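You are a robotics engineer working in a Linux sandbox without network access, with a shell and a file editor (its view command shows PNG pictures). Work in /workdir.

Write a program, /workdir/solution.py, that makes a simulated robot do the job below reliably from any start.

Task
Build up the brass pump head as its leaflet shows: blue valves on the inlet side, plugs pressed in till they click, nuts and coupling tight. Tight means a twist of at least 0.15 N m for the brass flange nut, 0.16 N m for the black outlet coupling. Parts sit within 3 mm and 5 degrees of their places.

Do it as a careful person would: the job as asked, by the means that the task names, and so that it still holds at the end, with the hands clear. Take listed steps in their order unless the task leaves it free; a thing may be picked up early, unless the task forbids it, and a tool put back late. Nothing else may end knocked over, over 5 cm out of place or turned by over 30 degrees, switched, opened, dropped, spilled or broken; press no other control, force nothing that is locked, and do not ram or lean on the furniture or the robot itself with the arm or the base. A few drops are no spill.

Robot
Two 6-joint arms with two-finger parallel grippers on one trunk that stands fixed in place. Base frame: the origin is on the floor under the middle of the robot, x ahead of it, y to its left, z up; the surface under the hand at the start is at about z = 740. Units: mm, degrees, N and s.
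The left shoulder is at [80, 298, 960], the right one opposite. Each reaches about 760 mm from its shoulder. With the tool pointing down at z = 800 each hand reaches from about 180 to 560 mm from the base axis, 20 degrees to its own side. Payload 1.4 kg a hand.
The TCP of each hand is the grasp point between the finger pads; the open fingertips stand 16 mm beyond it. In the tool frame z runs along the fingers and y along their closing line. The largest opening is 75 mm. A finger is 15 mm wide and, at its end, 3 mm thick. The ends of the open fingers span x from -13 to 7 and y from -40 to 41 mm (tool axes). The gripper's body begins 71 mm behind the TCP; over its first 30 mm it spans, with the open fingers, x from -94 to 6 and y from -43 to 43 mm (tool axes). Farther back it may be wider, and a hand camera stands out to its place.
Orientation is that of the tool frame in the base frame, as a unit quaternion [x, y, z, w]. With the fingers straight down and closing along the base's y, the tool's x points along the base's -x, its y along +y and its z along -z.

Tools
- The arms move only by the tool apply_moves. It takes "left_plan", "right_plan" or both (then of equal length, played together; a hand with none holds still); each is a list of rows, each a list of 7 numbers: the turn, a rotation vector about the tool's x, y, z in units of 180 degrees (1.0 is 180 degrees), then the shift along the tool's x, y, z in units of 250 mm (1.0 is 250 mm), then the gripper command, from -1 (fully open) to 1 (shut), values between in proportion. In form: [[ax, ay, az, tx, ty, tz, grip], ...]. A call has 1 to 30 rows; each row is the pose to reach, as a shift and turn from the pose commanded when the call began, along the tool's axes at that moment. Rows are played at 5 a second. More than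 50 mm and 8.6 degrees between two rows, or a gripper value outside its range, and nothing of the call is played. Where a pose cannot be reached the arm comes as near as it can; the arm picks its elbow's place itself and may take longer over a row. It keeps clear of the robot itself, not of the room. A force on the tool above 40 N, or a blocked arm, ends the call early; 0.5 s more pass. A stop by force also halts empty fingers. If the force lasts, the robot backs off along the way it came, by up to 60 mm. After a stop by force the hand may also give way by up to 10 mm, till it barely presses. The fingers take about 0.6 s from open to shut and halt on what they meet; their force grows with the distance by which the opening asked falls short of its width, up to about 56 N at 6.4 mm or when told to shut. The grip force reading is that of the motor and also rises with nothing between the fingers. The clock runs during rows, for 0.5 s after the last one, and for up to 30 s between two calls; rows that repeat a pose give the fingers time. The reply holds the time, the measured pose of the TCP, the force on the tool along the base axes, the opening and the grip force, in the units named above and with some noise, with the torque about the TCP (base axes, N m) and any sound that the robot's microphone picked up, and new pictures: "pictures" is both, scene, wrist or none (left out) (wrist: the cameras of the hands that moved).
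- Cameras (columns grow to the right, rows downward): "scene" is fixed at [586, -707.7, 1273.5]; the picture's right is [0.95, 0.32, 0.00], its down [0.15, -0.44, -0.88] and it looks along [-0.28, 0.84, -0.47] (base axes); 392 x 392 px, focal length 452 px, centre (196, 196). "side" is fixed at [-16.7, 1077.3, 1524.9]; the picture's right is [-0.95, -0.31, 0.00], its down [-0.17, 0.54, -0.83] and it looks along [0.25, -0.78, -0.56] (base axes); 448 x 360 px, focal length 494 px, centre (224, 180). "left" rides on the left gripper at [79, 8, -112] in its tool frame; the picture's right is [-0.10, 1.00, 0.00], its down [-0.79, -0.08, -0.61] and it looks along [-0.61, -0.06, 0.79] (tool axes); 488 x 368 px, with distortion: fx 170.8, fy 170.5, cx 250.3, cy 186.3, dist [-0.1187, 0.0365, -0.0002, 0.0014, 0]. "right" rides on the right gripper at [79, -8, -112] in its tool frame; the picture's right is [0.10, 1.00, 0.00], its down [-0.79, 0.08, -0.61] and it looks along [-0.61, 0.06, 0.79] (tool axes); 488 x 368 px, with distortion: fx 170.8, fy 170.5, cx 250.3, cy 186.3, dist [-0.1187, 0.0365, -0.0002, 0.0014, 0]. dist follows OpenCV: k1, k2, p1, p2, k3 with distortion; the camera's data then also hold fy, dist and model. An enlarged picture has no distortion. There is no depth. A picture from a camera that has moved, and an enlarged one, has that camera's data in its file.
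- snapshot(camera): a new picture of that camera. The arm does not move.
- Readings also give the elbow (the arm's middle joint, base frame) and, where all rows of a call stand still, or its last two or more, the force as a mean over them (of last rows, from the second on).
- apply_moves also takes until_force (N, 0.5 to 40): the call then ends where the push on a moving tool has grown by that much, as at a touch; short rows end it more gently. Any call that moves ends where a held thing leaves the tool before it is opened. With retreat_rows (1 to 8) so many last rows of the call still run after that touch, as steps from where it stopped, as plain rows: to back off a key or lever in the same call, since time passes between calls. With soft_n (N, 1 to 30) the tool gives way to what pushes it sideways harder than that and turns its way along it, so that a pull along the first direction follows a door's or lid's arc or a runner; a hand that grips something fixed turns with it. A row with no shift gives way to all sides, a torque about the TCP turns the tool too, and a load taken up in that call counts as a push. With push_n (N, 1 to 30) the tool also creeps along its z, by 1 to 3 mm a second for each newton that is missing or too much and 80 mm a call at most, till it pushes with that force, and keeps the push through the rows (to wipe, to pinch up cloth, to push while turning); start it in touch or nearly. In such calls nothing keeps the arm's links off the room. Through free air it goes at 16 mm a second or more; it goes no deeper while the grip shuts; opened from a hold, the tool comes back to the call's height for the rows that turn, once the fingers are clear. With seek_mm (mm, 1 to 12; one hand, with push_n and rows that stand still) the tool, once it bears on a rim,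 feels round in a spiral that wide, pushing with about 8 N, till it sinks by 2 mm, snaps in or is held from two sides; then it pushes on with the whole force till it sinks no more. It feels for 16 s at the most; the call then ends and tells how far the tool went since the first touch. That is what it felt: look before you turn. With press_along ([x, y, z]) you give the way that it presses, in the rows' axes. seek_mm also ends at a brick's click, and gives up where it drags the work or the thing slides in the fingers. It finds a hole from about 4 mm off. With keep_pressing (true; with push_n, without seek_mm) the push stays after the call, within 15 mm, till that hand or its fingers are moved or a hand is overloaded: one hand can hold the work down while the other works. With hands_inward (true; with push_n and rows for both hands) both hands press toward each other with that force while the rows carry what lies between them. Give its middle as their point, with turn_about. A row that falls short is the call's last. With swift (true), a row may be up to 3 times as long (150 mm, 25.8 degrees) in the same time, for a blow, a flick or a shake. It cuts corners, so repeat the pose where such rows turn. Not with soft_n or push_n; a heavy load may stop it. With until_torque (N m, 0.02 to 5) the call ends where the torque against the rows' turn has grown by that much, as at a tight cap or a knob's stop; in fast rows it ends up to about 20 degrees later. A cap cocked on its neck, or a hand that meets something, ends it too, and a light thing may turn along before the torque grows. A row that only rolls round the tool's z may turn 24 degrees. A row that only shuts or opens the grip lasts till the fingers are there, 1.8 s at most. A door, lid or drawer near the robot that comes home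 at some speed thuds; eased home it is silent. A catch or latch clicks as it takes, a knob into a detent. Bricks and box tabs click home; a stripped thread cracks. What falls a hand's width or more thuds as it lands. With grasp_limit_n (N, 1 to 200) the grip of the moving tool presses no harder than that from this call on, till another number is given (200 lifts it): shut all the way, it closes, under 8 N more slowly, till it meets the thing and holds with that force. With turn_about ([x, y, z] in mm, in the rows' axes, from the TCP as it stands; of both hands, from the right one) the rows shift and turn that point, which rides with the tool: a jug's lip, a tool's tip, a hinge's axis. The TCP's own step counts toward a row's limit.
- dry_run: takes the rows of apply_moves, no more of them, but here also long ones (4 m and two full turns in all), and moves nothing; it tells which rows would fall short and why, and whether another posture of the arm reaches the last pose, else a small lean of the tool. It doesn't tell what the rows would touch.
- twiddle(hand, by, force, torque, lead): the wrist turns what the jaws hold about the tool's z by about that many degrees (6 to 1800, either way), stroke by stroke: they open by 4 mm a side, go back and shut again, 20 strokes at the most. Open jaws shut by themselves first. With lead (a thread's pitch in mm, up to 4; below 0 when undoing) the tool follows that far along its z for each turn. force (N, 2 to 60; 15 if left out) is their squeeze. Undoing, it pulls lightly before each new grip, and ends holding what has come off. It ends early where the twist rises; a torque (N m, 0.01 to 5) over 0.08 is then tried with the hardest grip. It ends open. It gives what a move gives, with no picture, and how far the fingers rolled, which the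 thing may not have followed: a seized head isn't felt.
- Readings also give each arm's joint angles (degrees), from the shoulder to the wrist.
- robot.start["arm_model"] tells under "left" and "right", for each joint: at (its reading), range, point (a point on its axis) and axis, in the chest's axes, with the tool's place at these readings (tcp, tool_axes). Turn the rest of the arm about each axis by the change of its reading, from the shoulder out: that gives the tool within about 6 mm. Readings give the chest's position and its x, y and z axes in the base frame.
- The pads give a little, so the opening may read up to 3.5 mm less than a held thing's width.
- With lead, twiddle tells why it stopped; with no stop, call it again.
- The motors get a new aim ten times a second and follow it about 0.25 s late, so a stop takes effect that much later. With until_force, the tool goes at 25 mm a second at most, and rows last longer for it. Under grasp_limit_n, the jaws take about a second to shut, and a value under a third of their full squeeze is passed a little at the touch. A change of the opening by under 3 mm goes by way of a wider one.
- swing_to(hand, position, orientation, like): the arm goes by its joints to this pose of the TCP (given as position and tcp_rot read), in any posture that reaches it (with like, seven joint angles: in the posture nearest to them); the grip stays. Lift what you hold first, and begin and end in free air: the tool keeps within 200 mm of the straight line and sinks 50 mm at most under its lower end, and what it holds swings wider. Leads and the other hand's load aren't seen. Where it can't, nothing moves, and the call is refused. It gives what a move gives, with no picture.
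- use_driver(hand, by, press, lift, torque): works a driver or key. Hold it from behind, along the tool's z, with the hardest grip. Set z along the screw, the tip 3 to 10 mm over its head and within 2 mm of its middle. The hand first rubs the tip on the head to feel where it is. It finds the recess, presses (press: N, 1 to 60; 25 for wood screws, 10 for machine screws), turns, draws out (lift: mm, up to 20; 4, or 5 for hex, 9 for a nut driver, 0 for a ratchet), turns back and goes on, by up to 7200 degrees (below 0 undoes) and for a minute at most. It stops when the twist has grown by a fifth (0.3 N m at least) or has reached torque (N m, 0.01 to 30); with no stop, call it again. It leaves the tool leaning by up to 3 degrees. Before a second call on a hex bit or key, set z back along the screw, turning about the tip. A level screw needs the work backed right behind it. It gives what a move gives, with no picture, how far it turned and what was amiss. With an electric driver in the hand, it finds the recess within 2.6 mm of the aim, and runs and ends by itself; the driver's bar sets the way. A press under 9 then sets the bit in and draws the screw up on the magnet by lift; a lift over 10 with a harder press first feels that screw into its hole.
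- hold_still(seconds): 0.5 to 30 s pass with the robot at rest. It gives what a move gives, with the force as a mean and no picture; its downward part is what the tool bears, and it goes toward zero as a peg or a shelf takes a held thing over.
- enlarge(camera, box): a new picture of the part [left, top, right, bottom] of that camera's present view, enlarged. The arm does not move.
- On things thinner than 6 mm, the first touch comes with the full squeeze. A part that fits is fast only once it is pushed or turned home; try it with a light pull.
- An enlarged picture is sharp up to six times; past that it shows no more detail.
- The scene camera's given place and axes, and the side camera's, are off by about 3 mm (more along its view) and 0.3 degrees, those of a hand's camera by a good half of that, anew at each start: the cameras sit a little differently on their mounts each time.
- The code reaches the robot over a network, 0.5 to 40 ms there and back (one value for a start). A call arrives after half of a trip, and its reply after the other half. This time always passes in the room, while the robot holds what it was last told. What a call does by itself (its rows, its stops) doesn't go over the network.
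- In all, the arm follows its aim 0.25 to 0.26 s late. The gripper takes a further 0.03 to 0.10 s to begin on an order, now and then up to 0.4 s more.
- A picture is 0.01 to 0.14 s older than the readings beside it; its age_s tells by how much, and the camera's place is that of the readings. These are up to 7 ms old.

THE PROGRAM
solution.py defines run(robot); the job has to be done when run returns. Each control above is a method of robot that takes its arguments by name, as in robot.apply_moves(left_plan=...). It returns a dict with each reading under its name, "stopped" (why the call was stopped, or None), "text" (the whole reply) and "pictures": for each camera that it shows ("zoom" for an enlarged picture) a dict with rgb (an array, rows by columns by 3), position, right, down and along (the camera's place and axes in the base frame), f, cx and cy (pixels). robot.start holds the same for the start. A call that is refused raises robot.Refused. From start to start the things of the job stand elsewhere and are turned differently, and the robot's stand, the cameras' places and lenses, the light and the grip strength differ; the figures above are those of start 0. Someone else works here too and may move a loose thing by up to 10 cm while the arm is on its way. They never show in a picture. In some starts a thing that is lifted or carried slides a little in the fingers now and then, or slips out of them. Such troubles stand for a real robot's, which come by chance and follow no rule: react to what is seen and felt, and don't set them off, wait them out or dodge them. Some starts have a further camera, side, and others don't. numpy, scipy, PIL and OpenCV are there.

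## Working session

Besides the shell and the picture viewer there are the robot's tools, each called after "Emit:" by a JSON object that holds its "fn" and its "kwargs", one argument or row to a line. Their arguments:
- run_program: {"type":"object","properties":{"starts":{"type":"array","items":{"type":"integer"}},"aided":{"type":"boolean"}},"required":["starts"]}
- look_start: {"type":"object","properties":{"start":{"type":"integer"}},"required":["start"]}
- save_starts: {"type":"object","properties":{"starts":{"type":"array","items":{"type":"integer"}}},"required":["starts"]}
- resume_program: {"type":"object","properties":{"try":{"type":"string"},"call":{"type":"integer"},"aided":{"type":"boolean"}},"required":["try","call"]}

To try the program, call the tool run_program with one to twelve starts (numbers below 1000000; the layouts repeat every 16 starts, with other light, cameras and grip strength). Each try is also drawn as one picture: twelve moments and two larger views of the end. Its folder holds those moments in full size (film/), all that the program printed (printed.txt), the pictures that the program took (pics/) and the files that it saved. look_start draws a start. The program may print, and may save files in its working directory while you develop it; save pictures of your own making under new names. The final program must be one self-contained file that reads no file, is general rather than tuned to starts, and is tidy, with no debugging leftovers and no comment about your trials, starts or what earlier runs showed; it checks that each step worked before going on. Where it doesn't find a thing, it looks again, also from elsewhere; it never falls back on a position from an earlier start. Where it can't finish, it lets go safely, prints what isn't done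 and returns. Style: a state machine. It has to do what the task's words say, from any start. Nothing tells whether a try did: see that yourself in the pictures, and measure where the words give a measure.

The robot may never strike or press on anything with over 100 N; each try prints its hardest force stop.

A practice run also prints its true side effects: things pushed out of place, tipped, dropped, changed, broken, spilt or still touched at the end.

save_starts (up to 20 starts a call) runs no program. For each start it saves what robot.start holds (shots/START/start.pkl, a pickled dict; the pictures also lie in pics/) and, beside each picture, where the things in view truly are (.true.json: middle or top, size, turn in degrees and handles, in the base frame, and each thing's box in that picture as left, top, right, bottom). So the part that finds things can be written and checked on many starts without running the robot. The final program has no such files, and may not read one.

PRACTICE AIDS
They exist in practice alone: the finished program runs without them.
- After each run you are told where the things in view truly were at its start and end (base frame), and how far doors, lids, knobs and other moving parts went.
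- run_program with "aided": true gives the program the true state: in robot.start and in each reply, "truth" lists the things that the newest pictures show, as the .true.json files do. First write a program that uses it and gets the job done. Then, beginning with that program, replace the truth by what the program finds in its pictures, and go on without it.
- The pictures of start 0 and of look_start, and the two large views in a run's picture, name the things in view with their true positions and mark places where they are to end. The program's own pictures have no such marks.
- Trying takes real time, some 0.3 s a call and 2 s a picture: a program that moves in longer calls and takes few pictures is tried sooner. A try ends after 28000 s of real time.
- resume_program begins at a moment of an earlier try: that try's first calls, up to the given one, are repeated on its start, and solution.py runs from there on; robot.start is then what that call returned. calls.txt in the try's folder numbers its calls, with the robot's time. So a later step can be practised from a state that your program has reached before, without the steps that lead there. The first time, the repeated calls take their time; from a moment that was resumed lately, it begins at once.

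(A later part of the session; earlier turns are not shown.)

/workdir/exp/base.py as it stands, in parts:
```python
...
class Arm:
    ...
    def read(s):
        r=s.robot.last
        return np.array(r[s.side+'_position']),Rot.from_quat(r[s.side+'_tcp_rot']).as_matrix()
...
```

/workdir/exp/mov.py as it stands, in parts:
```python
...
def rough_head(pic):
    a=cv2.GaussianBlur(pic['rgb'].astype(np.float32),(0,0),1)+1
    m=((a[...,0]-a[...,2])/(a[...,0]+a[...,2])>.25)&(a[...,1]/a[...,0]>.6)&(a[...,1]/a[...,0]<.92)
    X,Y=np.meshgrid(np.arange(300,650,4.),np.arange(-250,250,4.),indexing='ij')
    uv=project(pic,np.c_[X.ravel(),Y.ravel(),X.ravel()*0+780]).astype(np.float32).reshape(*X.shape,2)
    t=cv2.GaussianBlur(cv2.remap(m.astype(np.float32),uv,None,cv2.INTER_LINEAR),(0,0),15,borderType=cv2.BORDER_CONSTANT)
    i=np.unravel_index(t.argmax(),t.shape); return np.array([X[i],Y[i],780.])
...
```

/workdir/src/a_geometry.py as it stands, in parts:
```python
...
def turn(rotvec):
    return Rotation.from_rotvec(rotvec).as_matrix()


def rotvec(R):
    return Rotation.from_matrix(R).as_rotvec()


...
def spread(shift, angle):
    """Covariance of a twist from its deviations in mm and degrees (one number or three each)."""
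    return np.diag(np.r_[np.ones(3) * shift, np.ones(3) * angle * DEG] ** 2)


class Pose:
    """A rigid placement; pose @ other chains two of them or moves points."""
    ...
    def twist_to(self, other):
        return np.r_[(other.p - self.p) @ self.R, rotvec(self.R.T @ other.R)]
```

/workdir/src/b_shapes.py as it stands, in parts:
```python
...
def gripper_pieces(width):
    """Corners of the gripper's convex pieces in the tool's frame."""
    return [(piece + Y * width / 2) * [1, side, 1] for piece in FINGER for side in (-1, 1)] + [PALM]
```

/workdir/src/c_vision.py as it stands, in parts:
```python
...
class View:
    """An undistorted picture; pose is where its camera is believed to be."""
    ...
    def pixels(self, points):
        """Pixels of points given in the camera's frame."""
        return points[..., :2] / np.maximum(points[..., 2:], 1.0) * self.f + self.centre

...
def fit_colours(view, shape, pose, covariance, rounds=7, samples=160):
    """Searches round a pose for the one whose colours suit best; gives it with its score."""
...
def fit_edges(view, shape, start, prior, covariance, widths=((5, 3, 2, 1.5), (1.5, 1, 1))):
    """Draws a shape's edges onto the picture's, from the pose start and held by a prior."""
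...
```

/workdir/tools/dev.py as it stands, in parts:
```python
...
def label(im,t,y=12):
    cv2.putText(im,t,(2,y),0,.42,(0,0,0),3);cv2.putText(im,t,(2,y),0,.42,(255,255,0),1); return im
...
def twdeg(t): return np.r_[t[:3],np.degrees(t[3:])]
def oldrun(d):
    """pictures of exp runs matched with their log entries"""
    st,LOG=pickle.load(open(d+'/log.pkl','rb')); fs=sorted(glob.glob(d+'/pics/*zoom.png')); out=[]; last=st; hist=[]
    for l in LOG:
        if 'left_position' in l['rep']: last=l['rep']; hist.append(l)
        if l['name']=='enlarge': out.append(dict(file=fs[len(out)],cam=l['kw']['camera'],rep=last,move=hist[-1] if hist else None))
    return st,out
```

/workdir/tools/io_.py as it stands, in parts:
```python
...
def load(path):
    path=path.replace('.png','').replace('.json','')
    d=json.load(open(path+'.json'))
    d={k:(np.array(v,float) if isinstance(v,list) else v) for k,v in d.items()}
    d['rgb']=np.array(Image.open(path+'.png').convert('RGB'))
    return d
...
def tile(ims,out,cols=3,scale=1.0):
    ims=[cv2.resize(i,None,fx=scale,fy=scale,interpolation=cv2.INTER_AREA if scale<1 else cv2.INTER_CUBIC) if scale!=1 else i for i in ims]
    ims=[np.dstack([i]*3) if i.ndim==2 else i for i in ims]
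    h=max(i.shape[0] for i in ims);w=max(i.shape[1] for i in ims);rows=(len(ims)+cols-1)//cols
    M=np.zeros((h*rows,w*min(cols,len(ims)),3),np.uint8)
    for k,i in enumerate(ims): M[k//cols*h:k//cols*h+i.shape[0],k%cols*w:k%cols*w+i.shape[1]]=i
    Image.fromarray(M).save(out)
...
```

View /workdir/view/a.png

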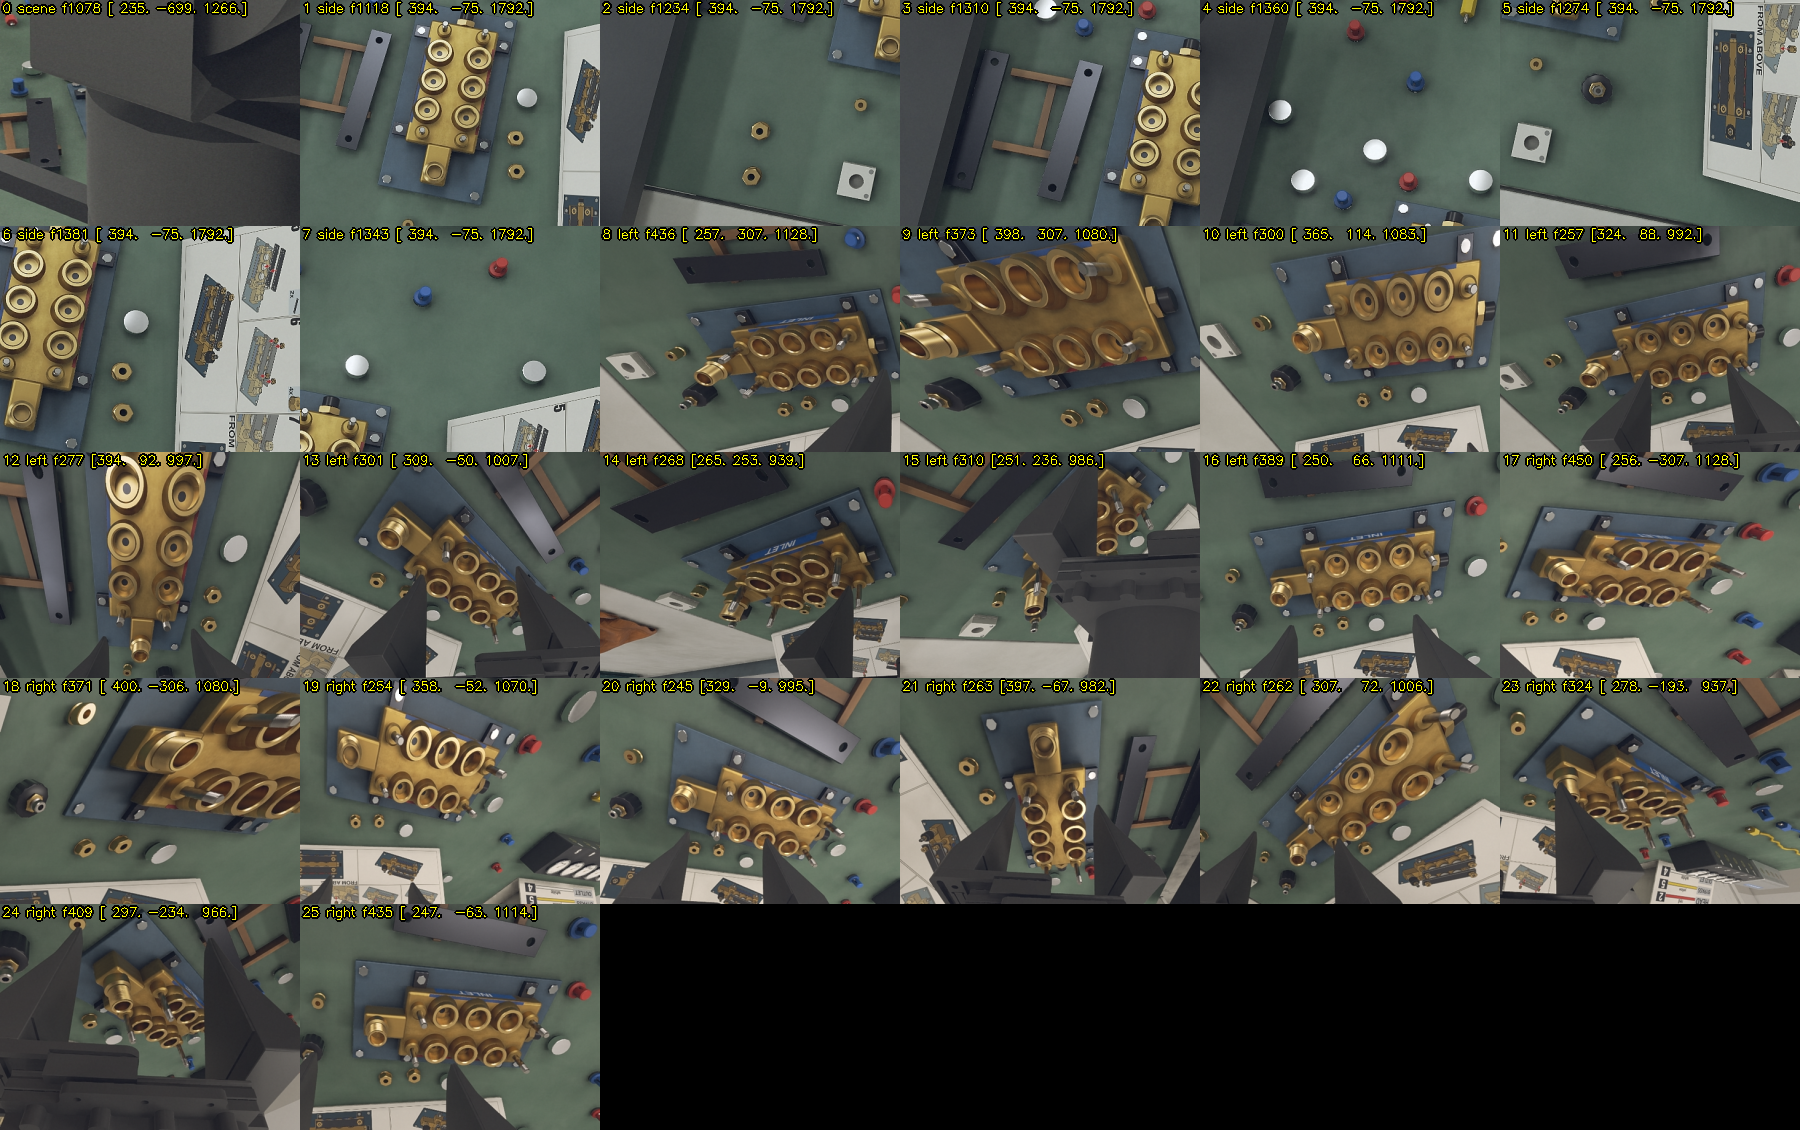

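```bash
cd /workdir && cat > /tmp/t.py <<'E'
from dev import *
from scipy.spatial.transform import Rotation as Rot
from scipy.optimize import least_squares
np.set_printoptions(precision=3)
J=[0,1,3,4,5,6]
def fk(q,sy,P):
    a,L1,L2,bend,drop,hx,hy,hz=P[:8]
    Rz=turn(-Z*q[0]); d=lambda t:np.array([np.sin(t),0,np.cos(t)])
    W=np.array([60,sy*300,960])+Rz@(a*X+L1*d(q[1])+L2*d(q[1]+q[2]-bend*DEG)+drop*d(q[1:4].sum())+P[11]*Y)
    R=Rz@turn(Y*(q[1:4].sum()+P[8]*DEG))@turn(-X*(q[4]-np.pi/2+P[9]*DEG))@turn(-Z*(q[5]+P[10]*DEG))
    return Pose(W+R@[hx,hy,hz],R)
D=[];D2=[]
for s in range(16):
    st=pickle.load(open(f'shots/{s}/start.pkl','rb'))
    for side,sy in(('left',1),('right',-1)):
        m=st['arm_model'][side]; D.append((np.radians(np.array(m['at'])[J]),sy,Pose(np.array(m['tcp'])+[0,0,960],np.array(m['tool_axes']).T)))
        if s<16 and sy==1: print(m['point'][0],st['chest position'],m['at'])
for s in (2,4):
    st,LOG=pickle.load(open(f'runs/008_start{s}/log.pkl','rb'))
    for l in LOG:
        if 'qc' in l:
            side=l['cmd'][0]; r=l['rep']; D2.append((np.radians(np.array(r[side+'_joint angles'])[J]),1 if side=='left' else -1,Pose(r[side+'_position'],Rot.from_quat(r[side+'_tcp_rot']).as_matrix())))
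P0=np.array([20,264,252.24,13.76,74,44.4,0,166.3,0,0,0,0])
for DD in (D,D2):
    f=lambda P:np.r_[np.concatenate([twdeg(fk(q,sy,P).twist_to(T))*[1,1,1,5,5,5] for q,sy,T in DD]),(P-P0)*.3]
    r=least_squares(f,P0); print(r.x,r.fun[:-12].reshape(-1,6).std(0),f(P0)[:-12].reshape(-1,6).mean(0))
E
./py /tmp/t.py
```

```text
[60.0, 300.0, -40.9] [-0.0, 0.1, 960.0] [6.09, 12.26, 0.0, 88.04, 79.61, 90.45, 5.77]
[60.0, 300.0, -40.9] [0.1, -0.0, 960.1] [27.89, 11.16, 0.0, 82.28, 86.19, 89.34, 27.52]
[60.0, 300.0, -40.9] [0.0, -0.0, 960.0] [28.0, 10.2, 0.0, 90.55, 79.09, 89.33, 27.35]
[60.0, 300.0, -40.9] [-0.0, -0.2, 960.0] [31.52, 16.27, 0.0, 82.98, 80.65, 89.97, 30.87]
[60.0, 300.0, -40.9] [-0.1, -0.2, 960.0] [27.49, 10.05, 0.0, 84.78, 85.02, 90.11, 26.96]
[60.0, 300.0, -40.9] [-0.1, -0.1, 960.0] [13.2, 9.37, 0.0, 91.59, 79.06, 90.49, 12.77]
[60.0, 300.0, -40.9] [-0.2, 0.1, 960.0] [29.2, 12.38, 0.0, 87.86, 79.7, 89.82, 28.69]
[60.0, 300.0, -40.9] [0.1, -0.2, 960.1] [-30.9, 5.13, 0.0, 97.0, 78.4, 90.65, -30.26]
[60.0, 300.0, -40.9] [-0.0, -0.0, 960.0] [26.8, 8.37, 0.0, 92.37, 78.83, 89.44, 26.59]
[60.0, 300.0, -40.9] [-0.1, 0.1, 960.2] [26.86, 8.13, 0.0, 92.97, 78.74, 89.78, 26.2]
[60.0, 300.0, -40.9] [0.0, 0.1, 960.0] [25.97, 6.69, 0.0, 94.51, 78.71, 90.14, 25.49]
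[60.0, 300.0, -40.9] [0.1, -0.0, 960.0] [31.59, 16.5, 0.0, 82.56, 80.81, 89.68, 31.09]
[60.0, 300.0, -40.9] [-0.2, 0.1, 960.0] [4.6, 6.17, 0.0, 95.19, 78.44, 89.26, 4.39]
[60.0, 300.0, -40.9] [-0.1, 0.0, 960.2] [44.25, 16.94, 0.0, 81.76, 80.99, 90.47, 43.56]
[60.0, 300.0, -40.9] [-0.2, -0.0, 960.0] [10.77, 6.03, 0.0, 95.31, 78.61, 90.45, 10.51]
[60.0, 300.0, -40.9] [-0.1, 0.2, 960.0] [43.42, 15.16, 0.0, 84.14, 80.45, 89.73, 42.81]
[ -37.705 -208.137  334.139   99.384   22.267 -326.595   42.471   73.978    0.096    0.142    0.801  -55.054] [ 29.977 167.837   9.536   2.866   0.2     4.165] [  2.535 201.527  -1.013  -1.317   0.003  -4.026]
[-101.335  251.009  259.273   -5.892  -97.342   12.475   25.21   246.525    0.316    3.386   10.594  154.68 ] [ 84.496 241.036  40.569  70.899   8.012 172.737] [ 54.035 217.225 -17.068 -17.87   -0.004 -52.729]
```

```bash
cd /workdir && python3 - <<'E'
import pickle
st=pickle.load(open('shots/2/start.pkl','rb')); print(st['arm_model']['right'])
s=open('/tmp/t.py').read()
s=s.replace("    a,L1","    q=(q-[0,0,0,0,np.pi/2,0])*[sy,1,1,1,sy,sy]+[0,0,0,0,np.pi/2,0]\n    a,L1").replace("s<16 and","s<0 and")
open('/tmp/t.py','w').write(s)
E
./py /tmp/t.py
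```

```text
{'at': [41.0, 10.31, 0.0, 85.74, 83.99, 89.31, 40.05], 'range': [[-148.0, 173.0], [-88.0, 118.0], [0.0, 0.0], [2.0, 175.0], [-88.0, 88.0], [2.0, 178.0], [-118.0, 118.0]], 'point': [[60.0, -300.0, -40.9], [75.1, -286.9, 0.0], [75.1, -286.9, 0.0], [110.7, -255.9, 259.7], [299.4, -91.9, 293.5], [329.2, -66.0, 219.5], [299.1, -91.6, 184.3]], 'axis': [[0.0, 0.0, 1.0], [-0.6561, 0.7547, 0.0], [0.0, 0.0, 0.0], [-0.6561, 0.7547, 0.0], [-0.6561, 0.7547, 0.0], [-0.7547, -0.6561, 0.0008], [-0.0085, 0.0085, -0.9999]], 'slides': [False, False, False, False, False, False, False], 'tcp': [254.0, -91.2, 53.6], 'tool_axes': [[-0.9998, -0.0166, 0.0083], [-0.0165, 0.9998, 0.0087], [-0.0085, 0.0085, -0.9999]]}
[ 19.967 263.908 252.284  13.768  73.989  43.996   0.014 166.267   0.001  -0.     -0.     -0.005] [0.03  0.032 0.033 0.016 0.02  0.021] [-0.392  0.006  0.004  0.005  0.003  0.002]
[ 20.113 263.983 252.149  13.767  73.972  44.008   0.01  166.335  -0.     -0.      0.003   0.004] [0.259 0.24  0.237 0.3   0.315 0.308] [-0.411  0.011 -0.018  0.002 -0.004 -0.013]
```

```bash
cd /workdir && cat > /tmp/t.py <<'E'
from dev import *
exec(open('exp/base.py').read()); exec(open('exp/mov.py').read())
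ims=[];HP={}
for s in range(16):
    st=pickle.load(open(f'shots/{s}/start.pkl','rb')); res=[]
    for cam in ('scene','side'):
        if cam not in st['pictures']: continue
        pic=dict(st['pictures'][cam]); H=rough_head(pic); k=2
        pic['rgb']=cv2.resize(pic['rgb'],None,fx=k,fy=k,interpolation=cv2.INTER_CUBIC)
        for a in('f','cx','cy'): pic[a]*=k
        v=View(pic); best=[]
        for yaw in (-45,0,45):
            pr=v.pose.inv@Pose([H[0],H[1],740],turn(Z*yaw*DEG)); cov=spread([25,25,.1],[.05,.05,15])
            best.append(fit_colours(v,HEAD,pr,cov))
        pose,sc=max(best,key=lambda b:b[1]); f=fit_edges(v,HEAD,pose,pose,cov); res.append((f.support,v,f.pose,cam))
    P=[v.pose@p for _,v,p,_ in res]; print(s,[(c,round(su,2),p.p[:2].round(),round(np.degrees(rotvec(p.R)[2]),1)) for (su,_,_,c),p in zip(res,P)])
    HP[s]=(np.mean([p.p for p in P],0),P[0].R)
    su,v,pose,_=max(res,key=lambda r:-r[1].pose.R[2,2])
    gx,gy=np.meshgrid(np.arange(400,-320,-3.),np.arange(750,-520,-3.),indexing='ij')
    im=cv2.remap(v.rgb,v.pixels(pose@np.dstack([gx,gy,gx*0])).astype(np.float32),None,cv2.INTER_LINEAR); im=((im/255)**.7*255).astype(np.uint8)
    for x in (200,-200): cv2.line(im,(0,int((400-x)/3)),(999,int((400-x)/3)),(255,0,0))
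    for y in (400,200,-200,-400): cv2.line(im,(int((750-y)/3),0),(int((750-y)/3),999),(255,0,0))
    ims.append(label(im,str(s)))
pickle.dump(HP,open('exp/heads.pkl','wb'))
tile(ims,'view/a.png',4)
E
./py /tmp/t.py
```

```text
0 [('scene', np.float64(0.69), array([405.,  34.]), np.float64(-0.1)), ('side', np.float64(0.76), array([405.,  35.]), np.float64(-0.0))]
1 [('scene', np.float64(0.7), array([508.,  32.]), np.float64(0.1)), ('side', np.float64(0.7), array([508.,  36.]), np.float64(0.0))]
2 [('scene', np.float64(0.69), array([408., -12.]), np.float64(0.1)), ('side', np.float64(0.76), array([409., -17.]), np.float64(-0.0))]
3 [('scene', np.float64(0.68), array([409., -64.]), np.float64(0.1)), ('side', np.float64(0.63), array([408., -69.]), np.float64(0.1))]
4 [('scene', np.float64(0.73), array([400.,  36.]), np.float64(0.2)), ('side', np.float64(0.48), array([407.,  35.]), np.float64(-0.1))]
5 [('scene', np.float64(0.69), array([401.,  -6.]), np.float64(-0.1)), ('side', np.float64(0.73), array([405., -18.]), np.float64(-0.0))]
6 [('scene', np.float64(0.73), array([455., -26.]), np.float64(-0.0)), ('side', np.float64(0.77), array([460., -15.]), np.float64(0.0))]
7 [('scene', np.float64(0.73), array([554., -58.]), np.float64(-0.3)), ('side', np.float64(0.62), array([553., -66.]), np.float64(0.2))]
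8 [('scene', np.float64(0.68), array([549., 102.]), np.float64(44.5)), ('side', np.float64(0.76), array([544.,  96.]), np.float64(45.1))]
9 [('scene', np.float64(0.75), array([409.,  27.]), np.float64(0.0)), ('side', np.float64(0.13), array([ 375., -135.]), np.float64(-52.9))]
10 [('scene', np.float64(0.63), array([513.,  44.]), np.float64(0.1)), ('side', np.float64(0.69), array([501.,  38.]), np.float64(-0.1))]
11 [('scene', np.float64(0.74), array([503., -23.]), np.float64(0.1)), ('side', np.float64(0.75), array([506., -16.]), np.float64(-0.0))]
12 [('scene', np.float64(0.69), array([404.,  79.]), np.float64(0.1)), ('side', np.float64(0.69), array([402.,  81.]), np.float64(-0.2))]
13 [('scene', np.float64(0.72), array([ 409., -117.]), np.float64(0.1)), ('side', np.float64(0.76), array([ 410., -118.]), np.float64(0.0))]
14 [('scene', np.float64(0.75), array([405.,  31.]), np.float64(0.1)), ('side', np.float64(0.19), array([418., -49.]), np.float64(-7.9))]
15 [('scene', np.float64(0.69), array([ 406., -109.]), np.float64(0.3)), ('side', np.float64(0.75), array([ 406., -118.]), np.float64(-0.3))]
```

View /workdir/view/a.png

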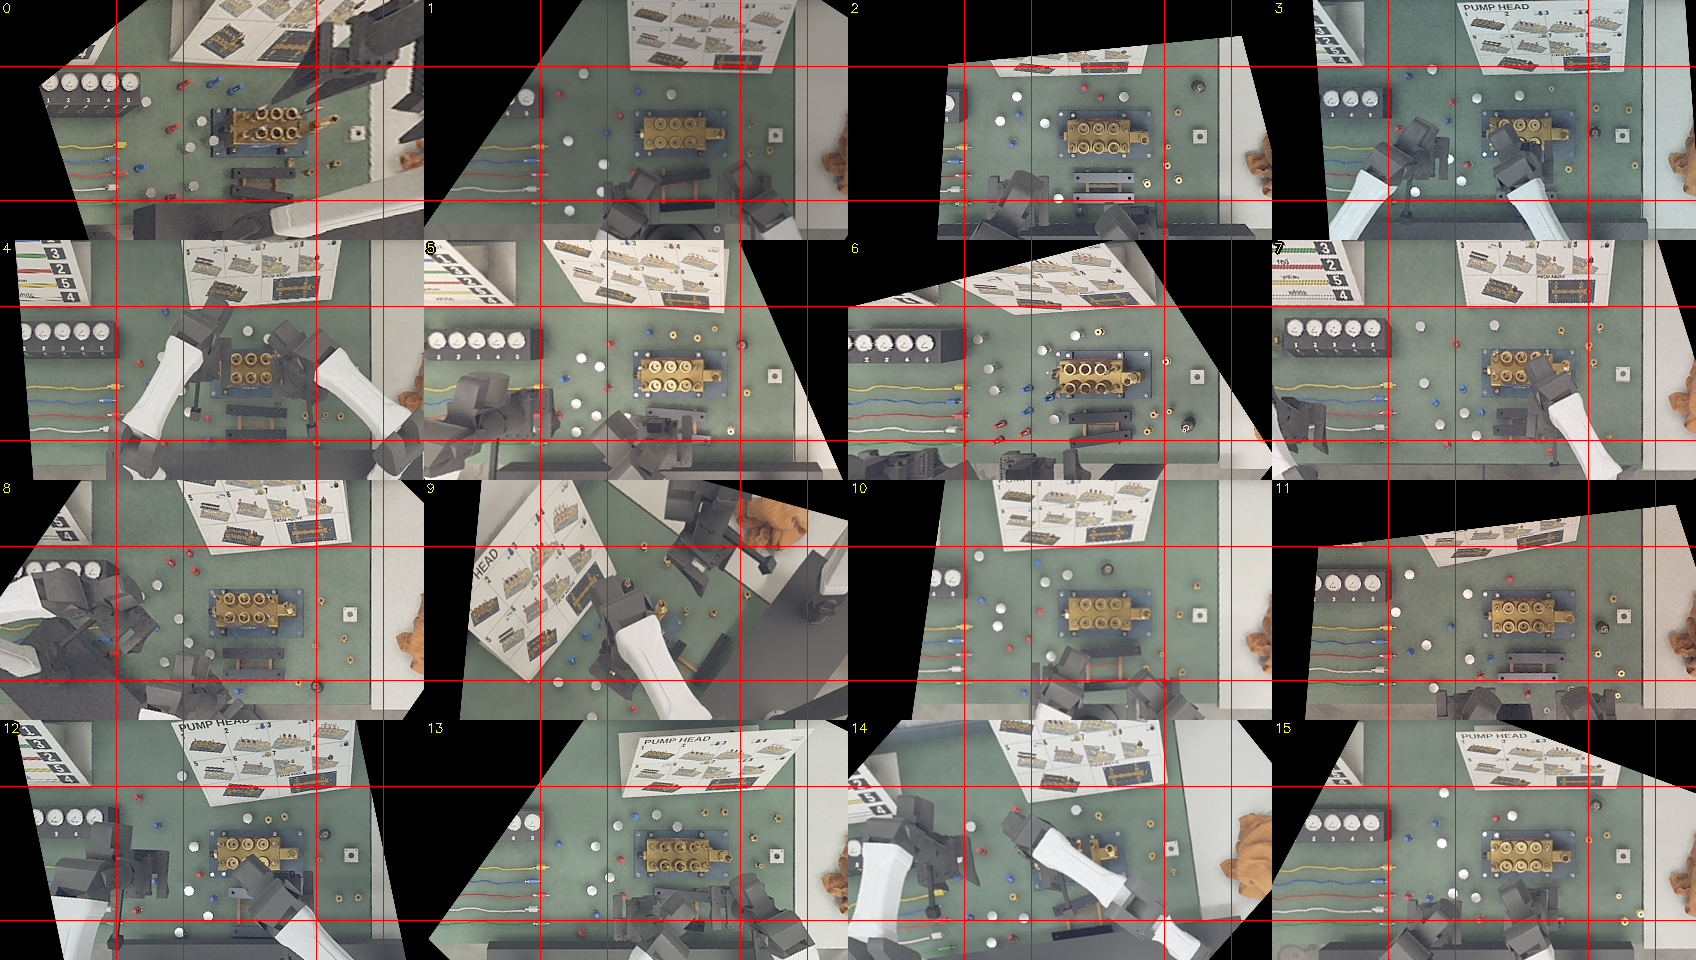

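```bash
cd /workdir
cat > /tmp/t.py <<'E'
from dev import *
st,out=oldrun('runs/007_start2')
ims=[]
for i,o in enumerate(out):
    print(i,o['file'],o['cam'],o['rep']['left_width'],o['rep']['right_width'],o['rep']['right_position'])
for o in out[5:]:
    p=load(o['file']); v=View(p); r=o['rep']; im=((v.rgb/255)**.55*255).astype(np.uint8)
    for side in('left','right'):
        if o['cam'] in('left','right') and side!=o['cam']: continue
        tool=Pose(r[side+'_position'],Rotation.from_quat(r[side+'_tcp_rot']).as_matrix())
        for pc in gripper_pieces(r[side+'_width']):
            h=cv2.convexHull(np.clip(v.pixels(v.pose.inv@tool@pc),-8000,8000).astype(np.int32)); cv2.polylines(im,[h],True,(255,255,0),1)
    ims.append(im)
tile(ims,'view/a.png',3,1.15)
E
./py /tmp/t.py
```

```text
0 runs/007_start2/pics/004_zoom.png scene 75.0 75.0 [254.3, -403.6, 1049.9]
1 runs/007_start2/pics/005_zoom.png scene 75.0 75.0 [254.3, -403.6, 1049.9]
2 runs/007_start2/pics/006_zoom.png scene 75.0 75.0 [254.3, -403.6, 1049.9]
3 runs/007_start2/pics/007_zoom.png scene 75.0 75.0 [254.3, -403.6, 1049.9]
4 runs/007_start2/pics/008_zoom.png scene 75.0 75.0 [254.3, -403.6, 1049.9]
5 runs/007_start2/pics/011_zoom.png scene 75.0 75.0 [329.2, -397.8, 903.1]
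6 runs/007_start2/pics/012_zoom.png scene 75.0 75.0 [329.2, -397.8, 903.1]
7 runs/007_start2/pics/013_zoom.png right 75.0 75.0 [329.2, -397.8, 903.1]
8 runs/007_start2/pics/017_zoom.png scene 75.0 75.0 [330.5, -402.3, 902.9]
9 runs/007_start2/pics/018_zoom.png scene 75.0 75.0 [330.5, -402.3, 902.9]
10 runs/007_start2/pics/019_zoom.png right 75.0 75.0 [330.5, -402.3, 902.9]
11 runs/007_start2/pics/021_zoom.png scene 75.0 37.9 [330.4, -402.2, 902.9]
12 runs/007_start2/pics/022_zoom.png right 75.0 37.9 [330.4, -402.2, 902.9]
13 runs/007_start2/pics/024_zoom.png scene 75.0 19.1 [330.3, -402.2, 902.8]
14 runs/007_start2/pics/025_zoom.png right 75.0 19.1 [330.3, -402.2, 902.8]
15 runs/007_start2/pics/028_zoom.png scene 75.0 0.0 [330.3, -402.1, 902.8]
16 runs/007_start2/pics/029_zoom.png right 75.0 0.0 [330.3, -402.1, 902.8]
17 runs/007_start2/pics/031_zoom.png left 75.0 0.0 [330.2, -402.1, 902.7]
18 runs/007_start2/pics/033_zoom.png left 37.9 0.0 [330.1, -402.0, 902.7]
19 runs/007_start2/pics/035_zoom.png left 19.1 0.0 [330.1, -402.0, 902.6]
20 runs/007_start2/pics/038_zoom.png left 0.0 0.0 [330.0, -401.9, 902.6]
```

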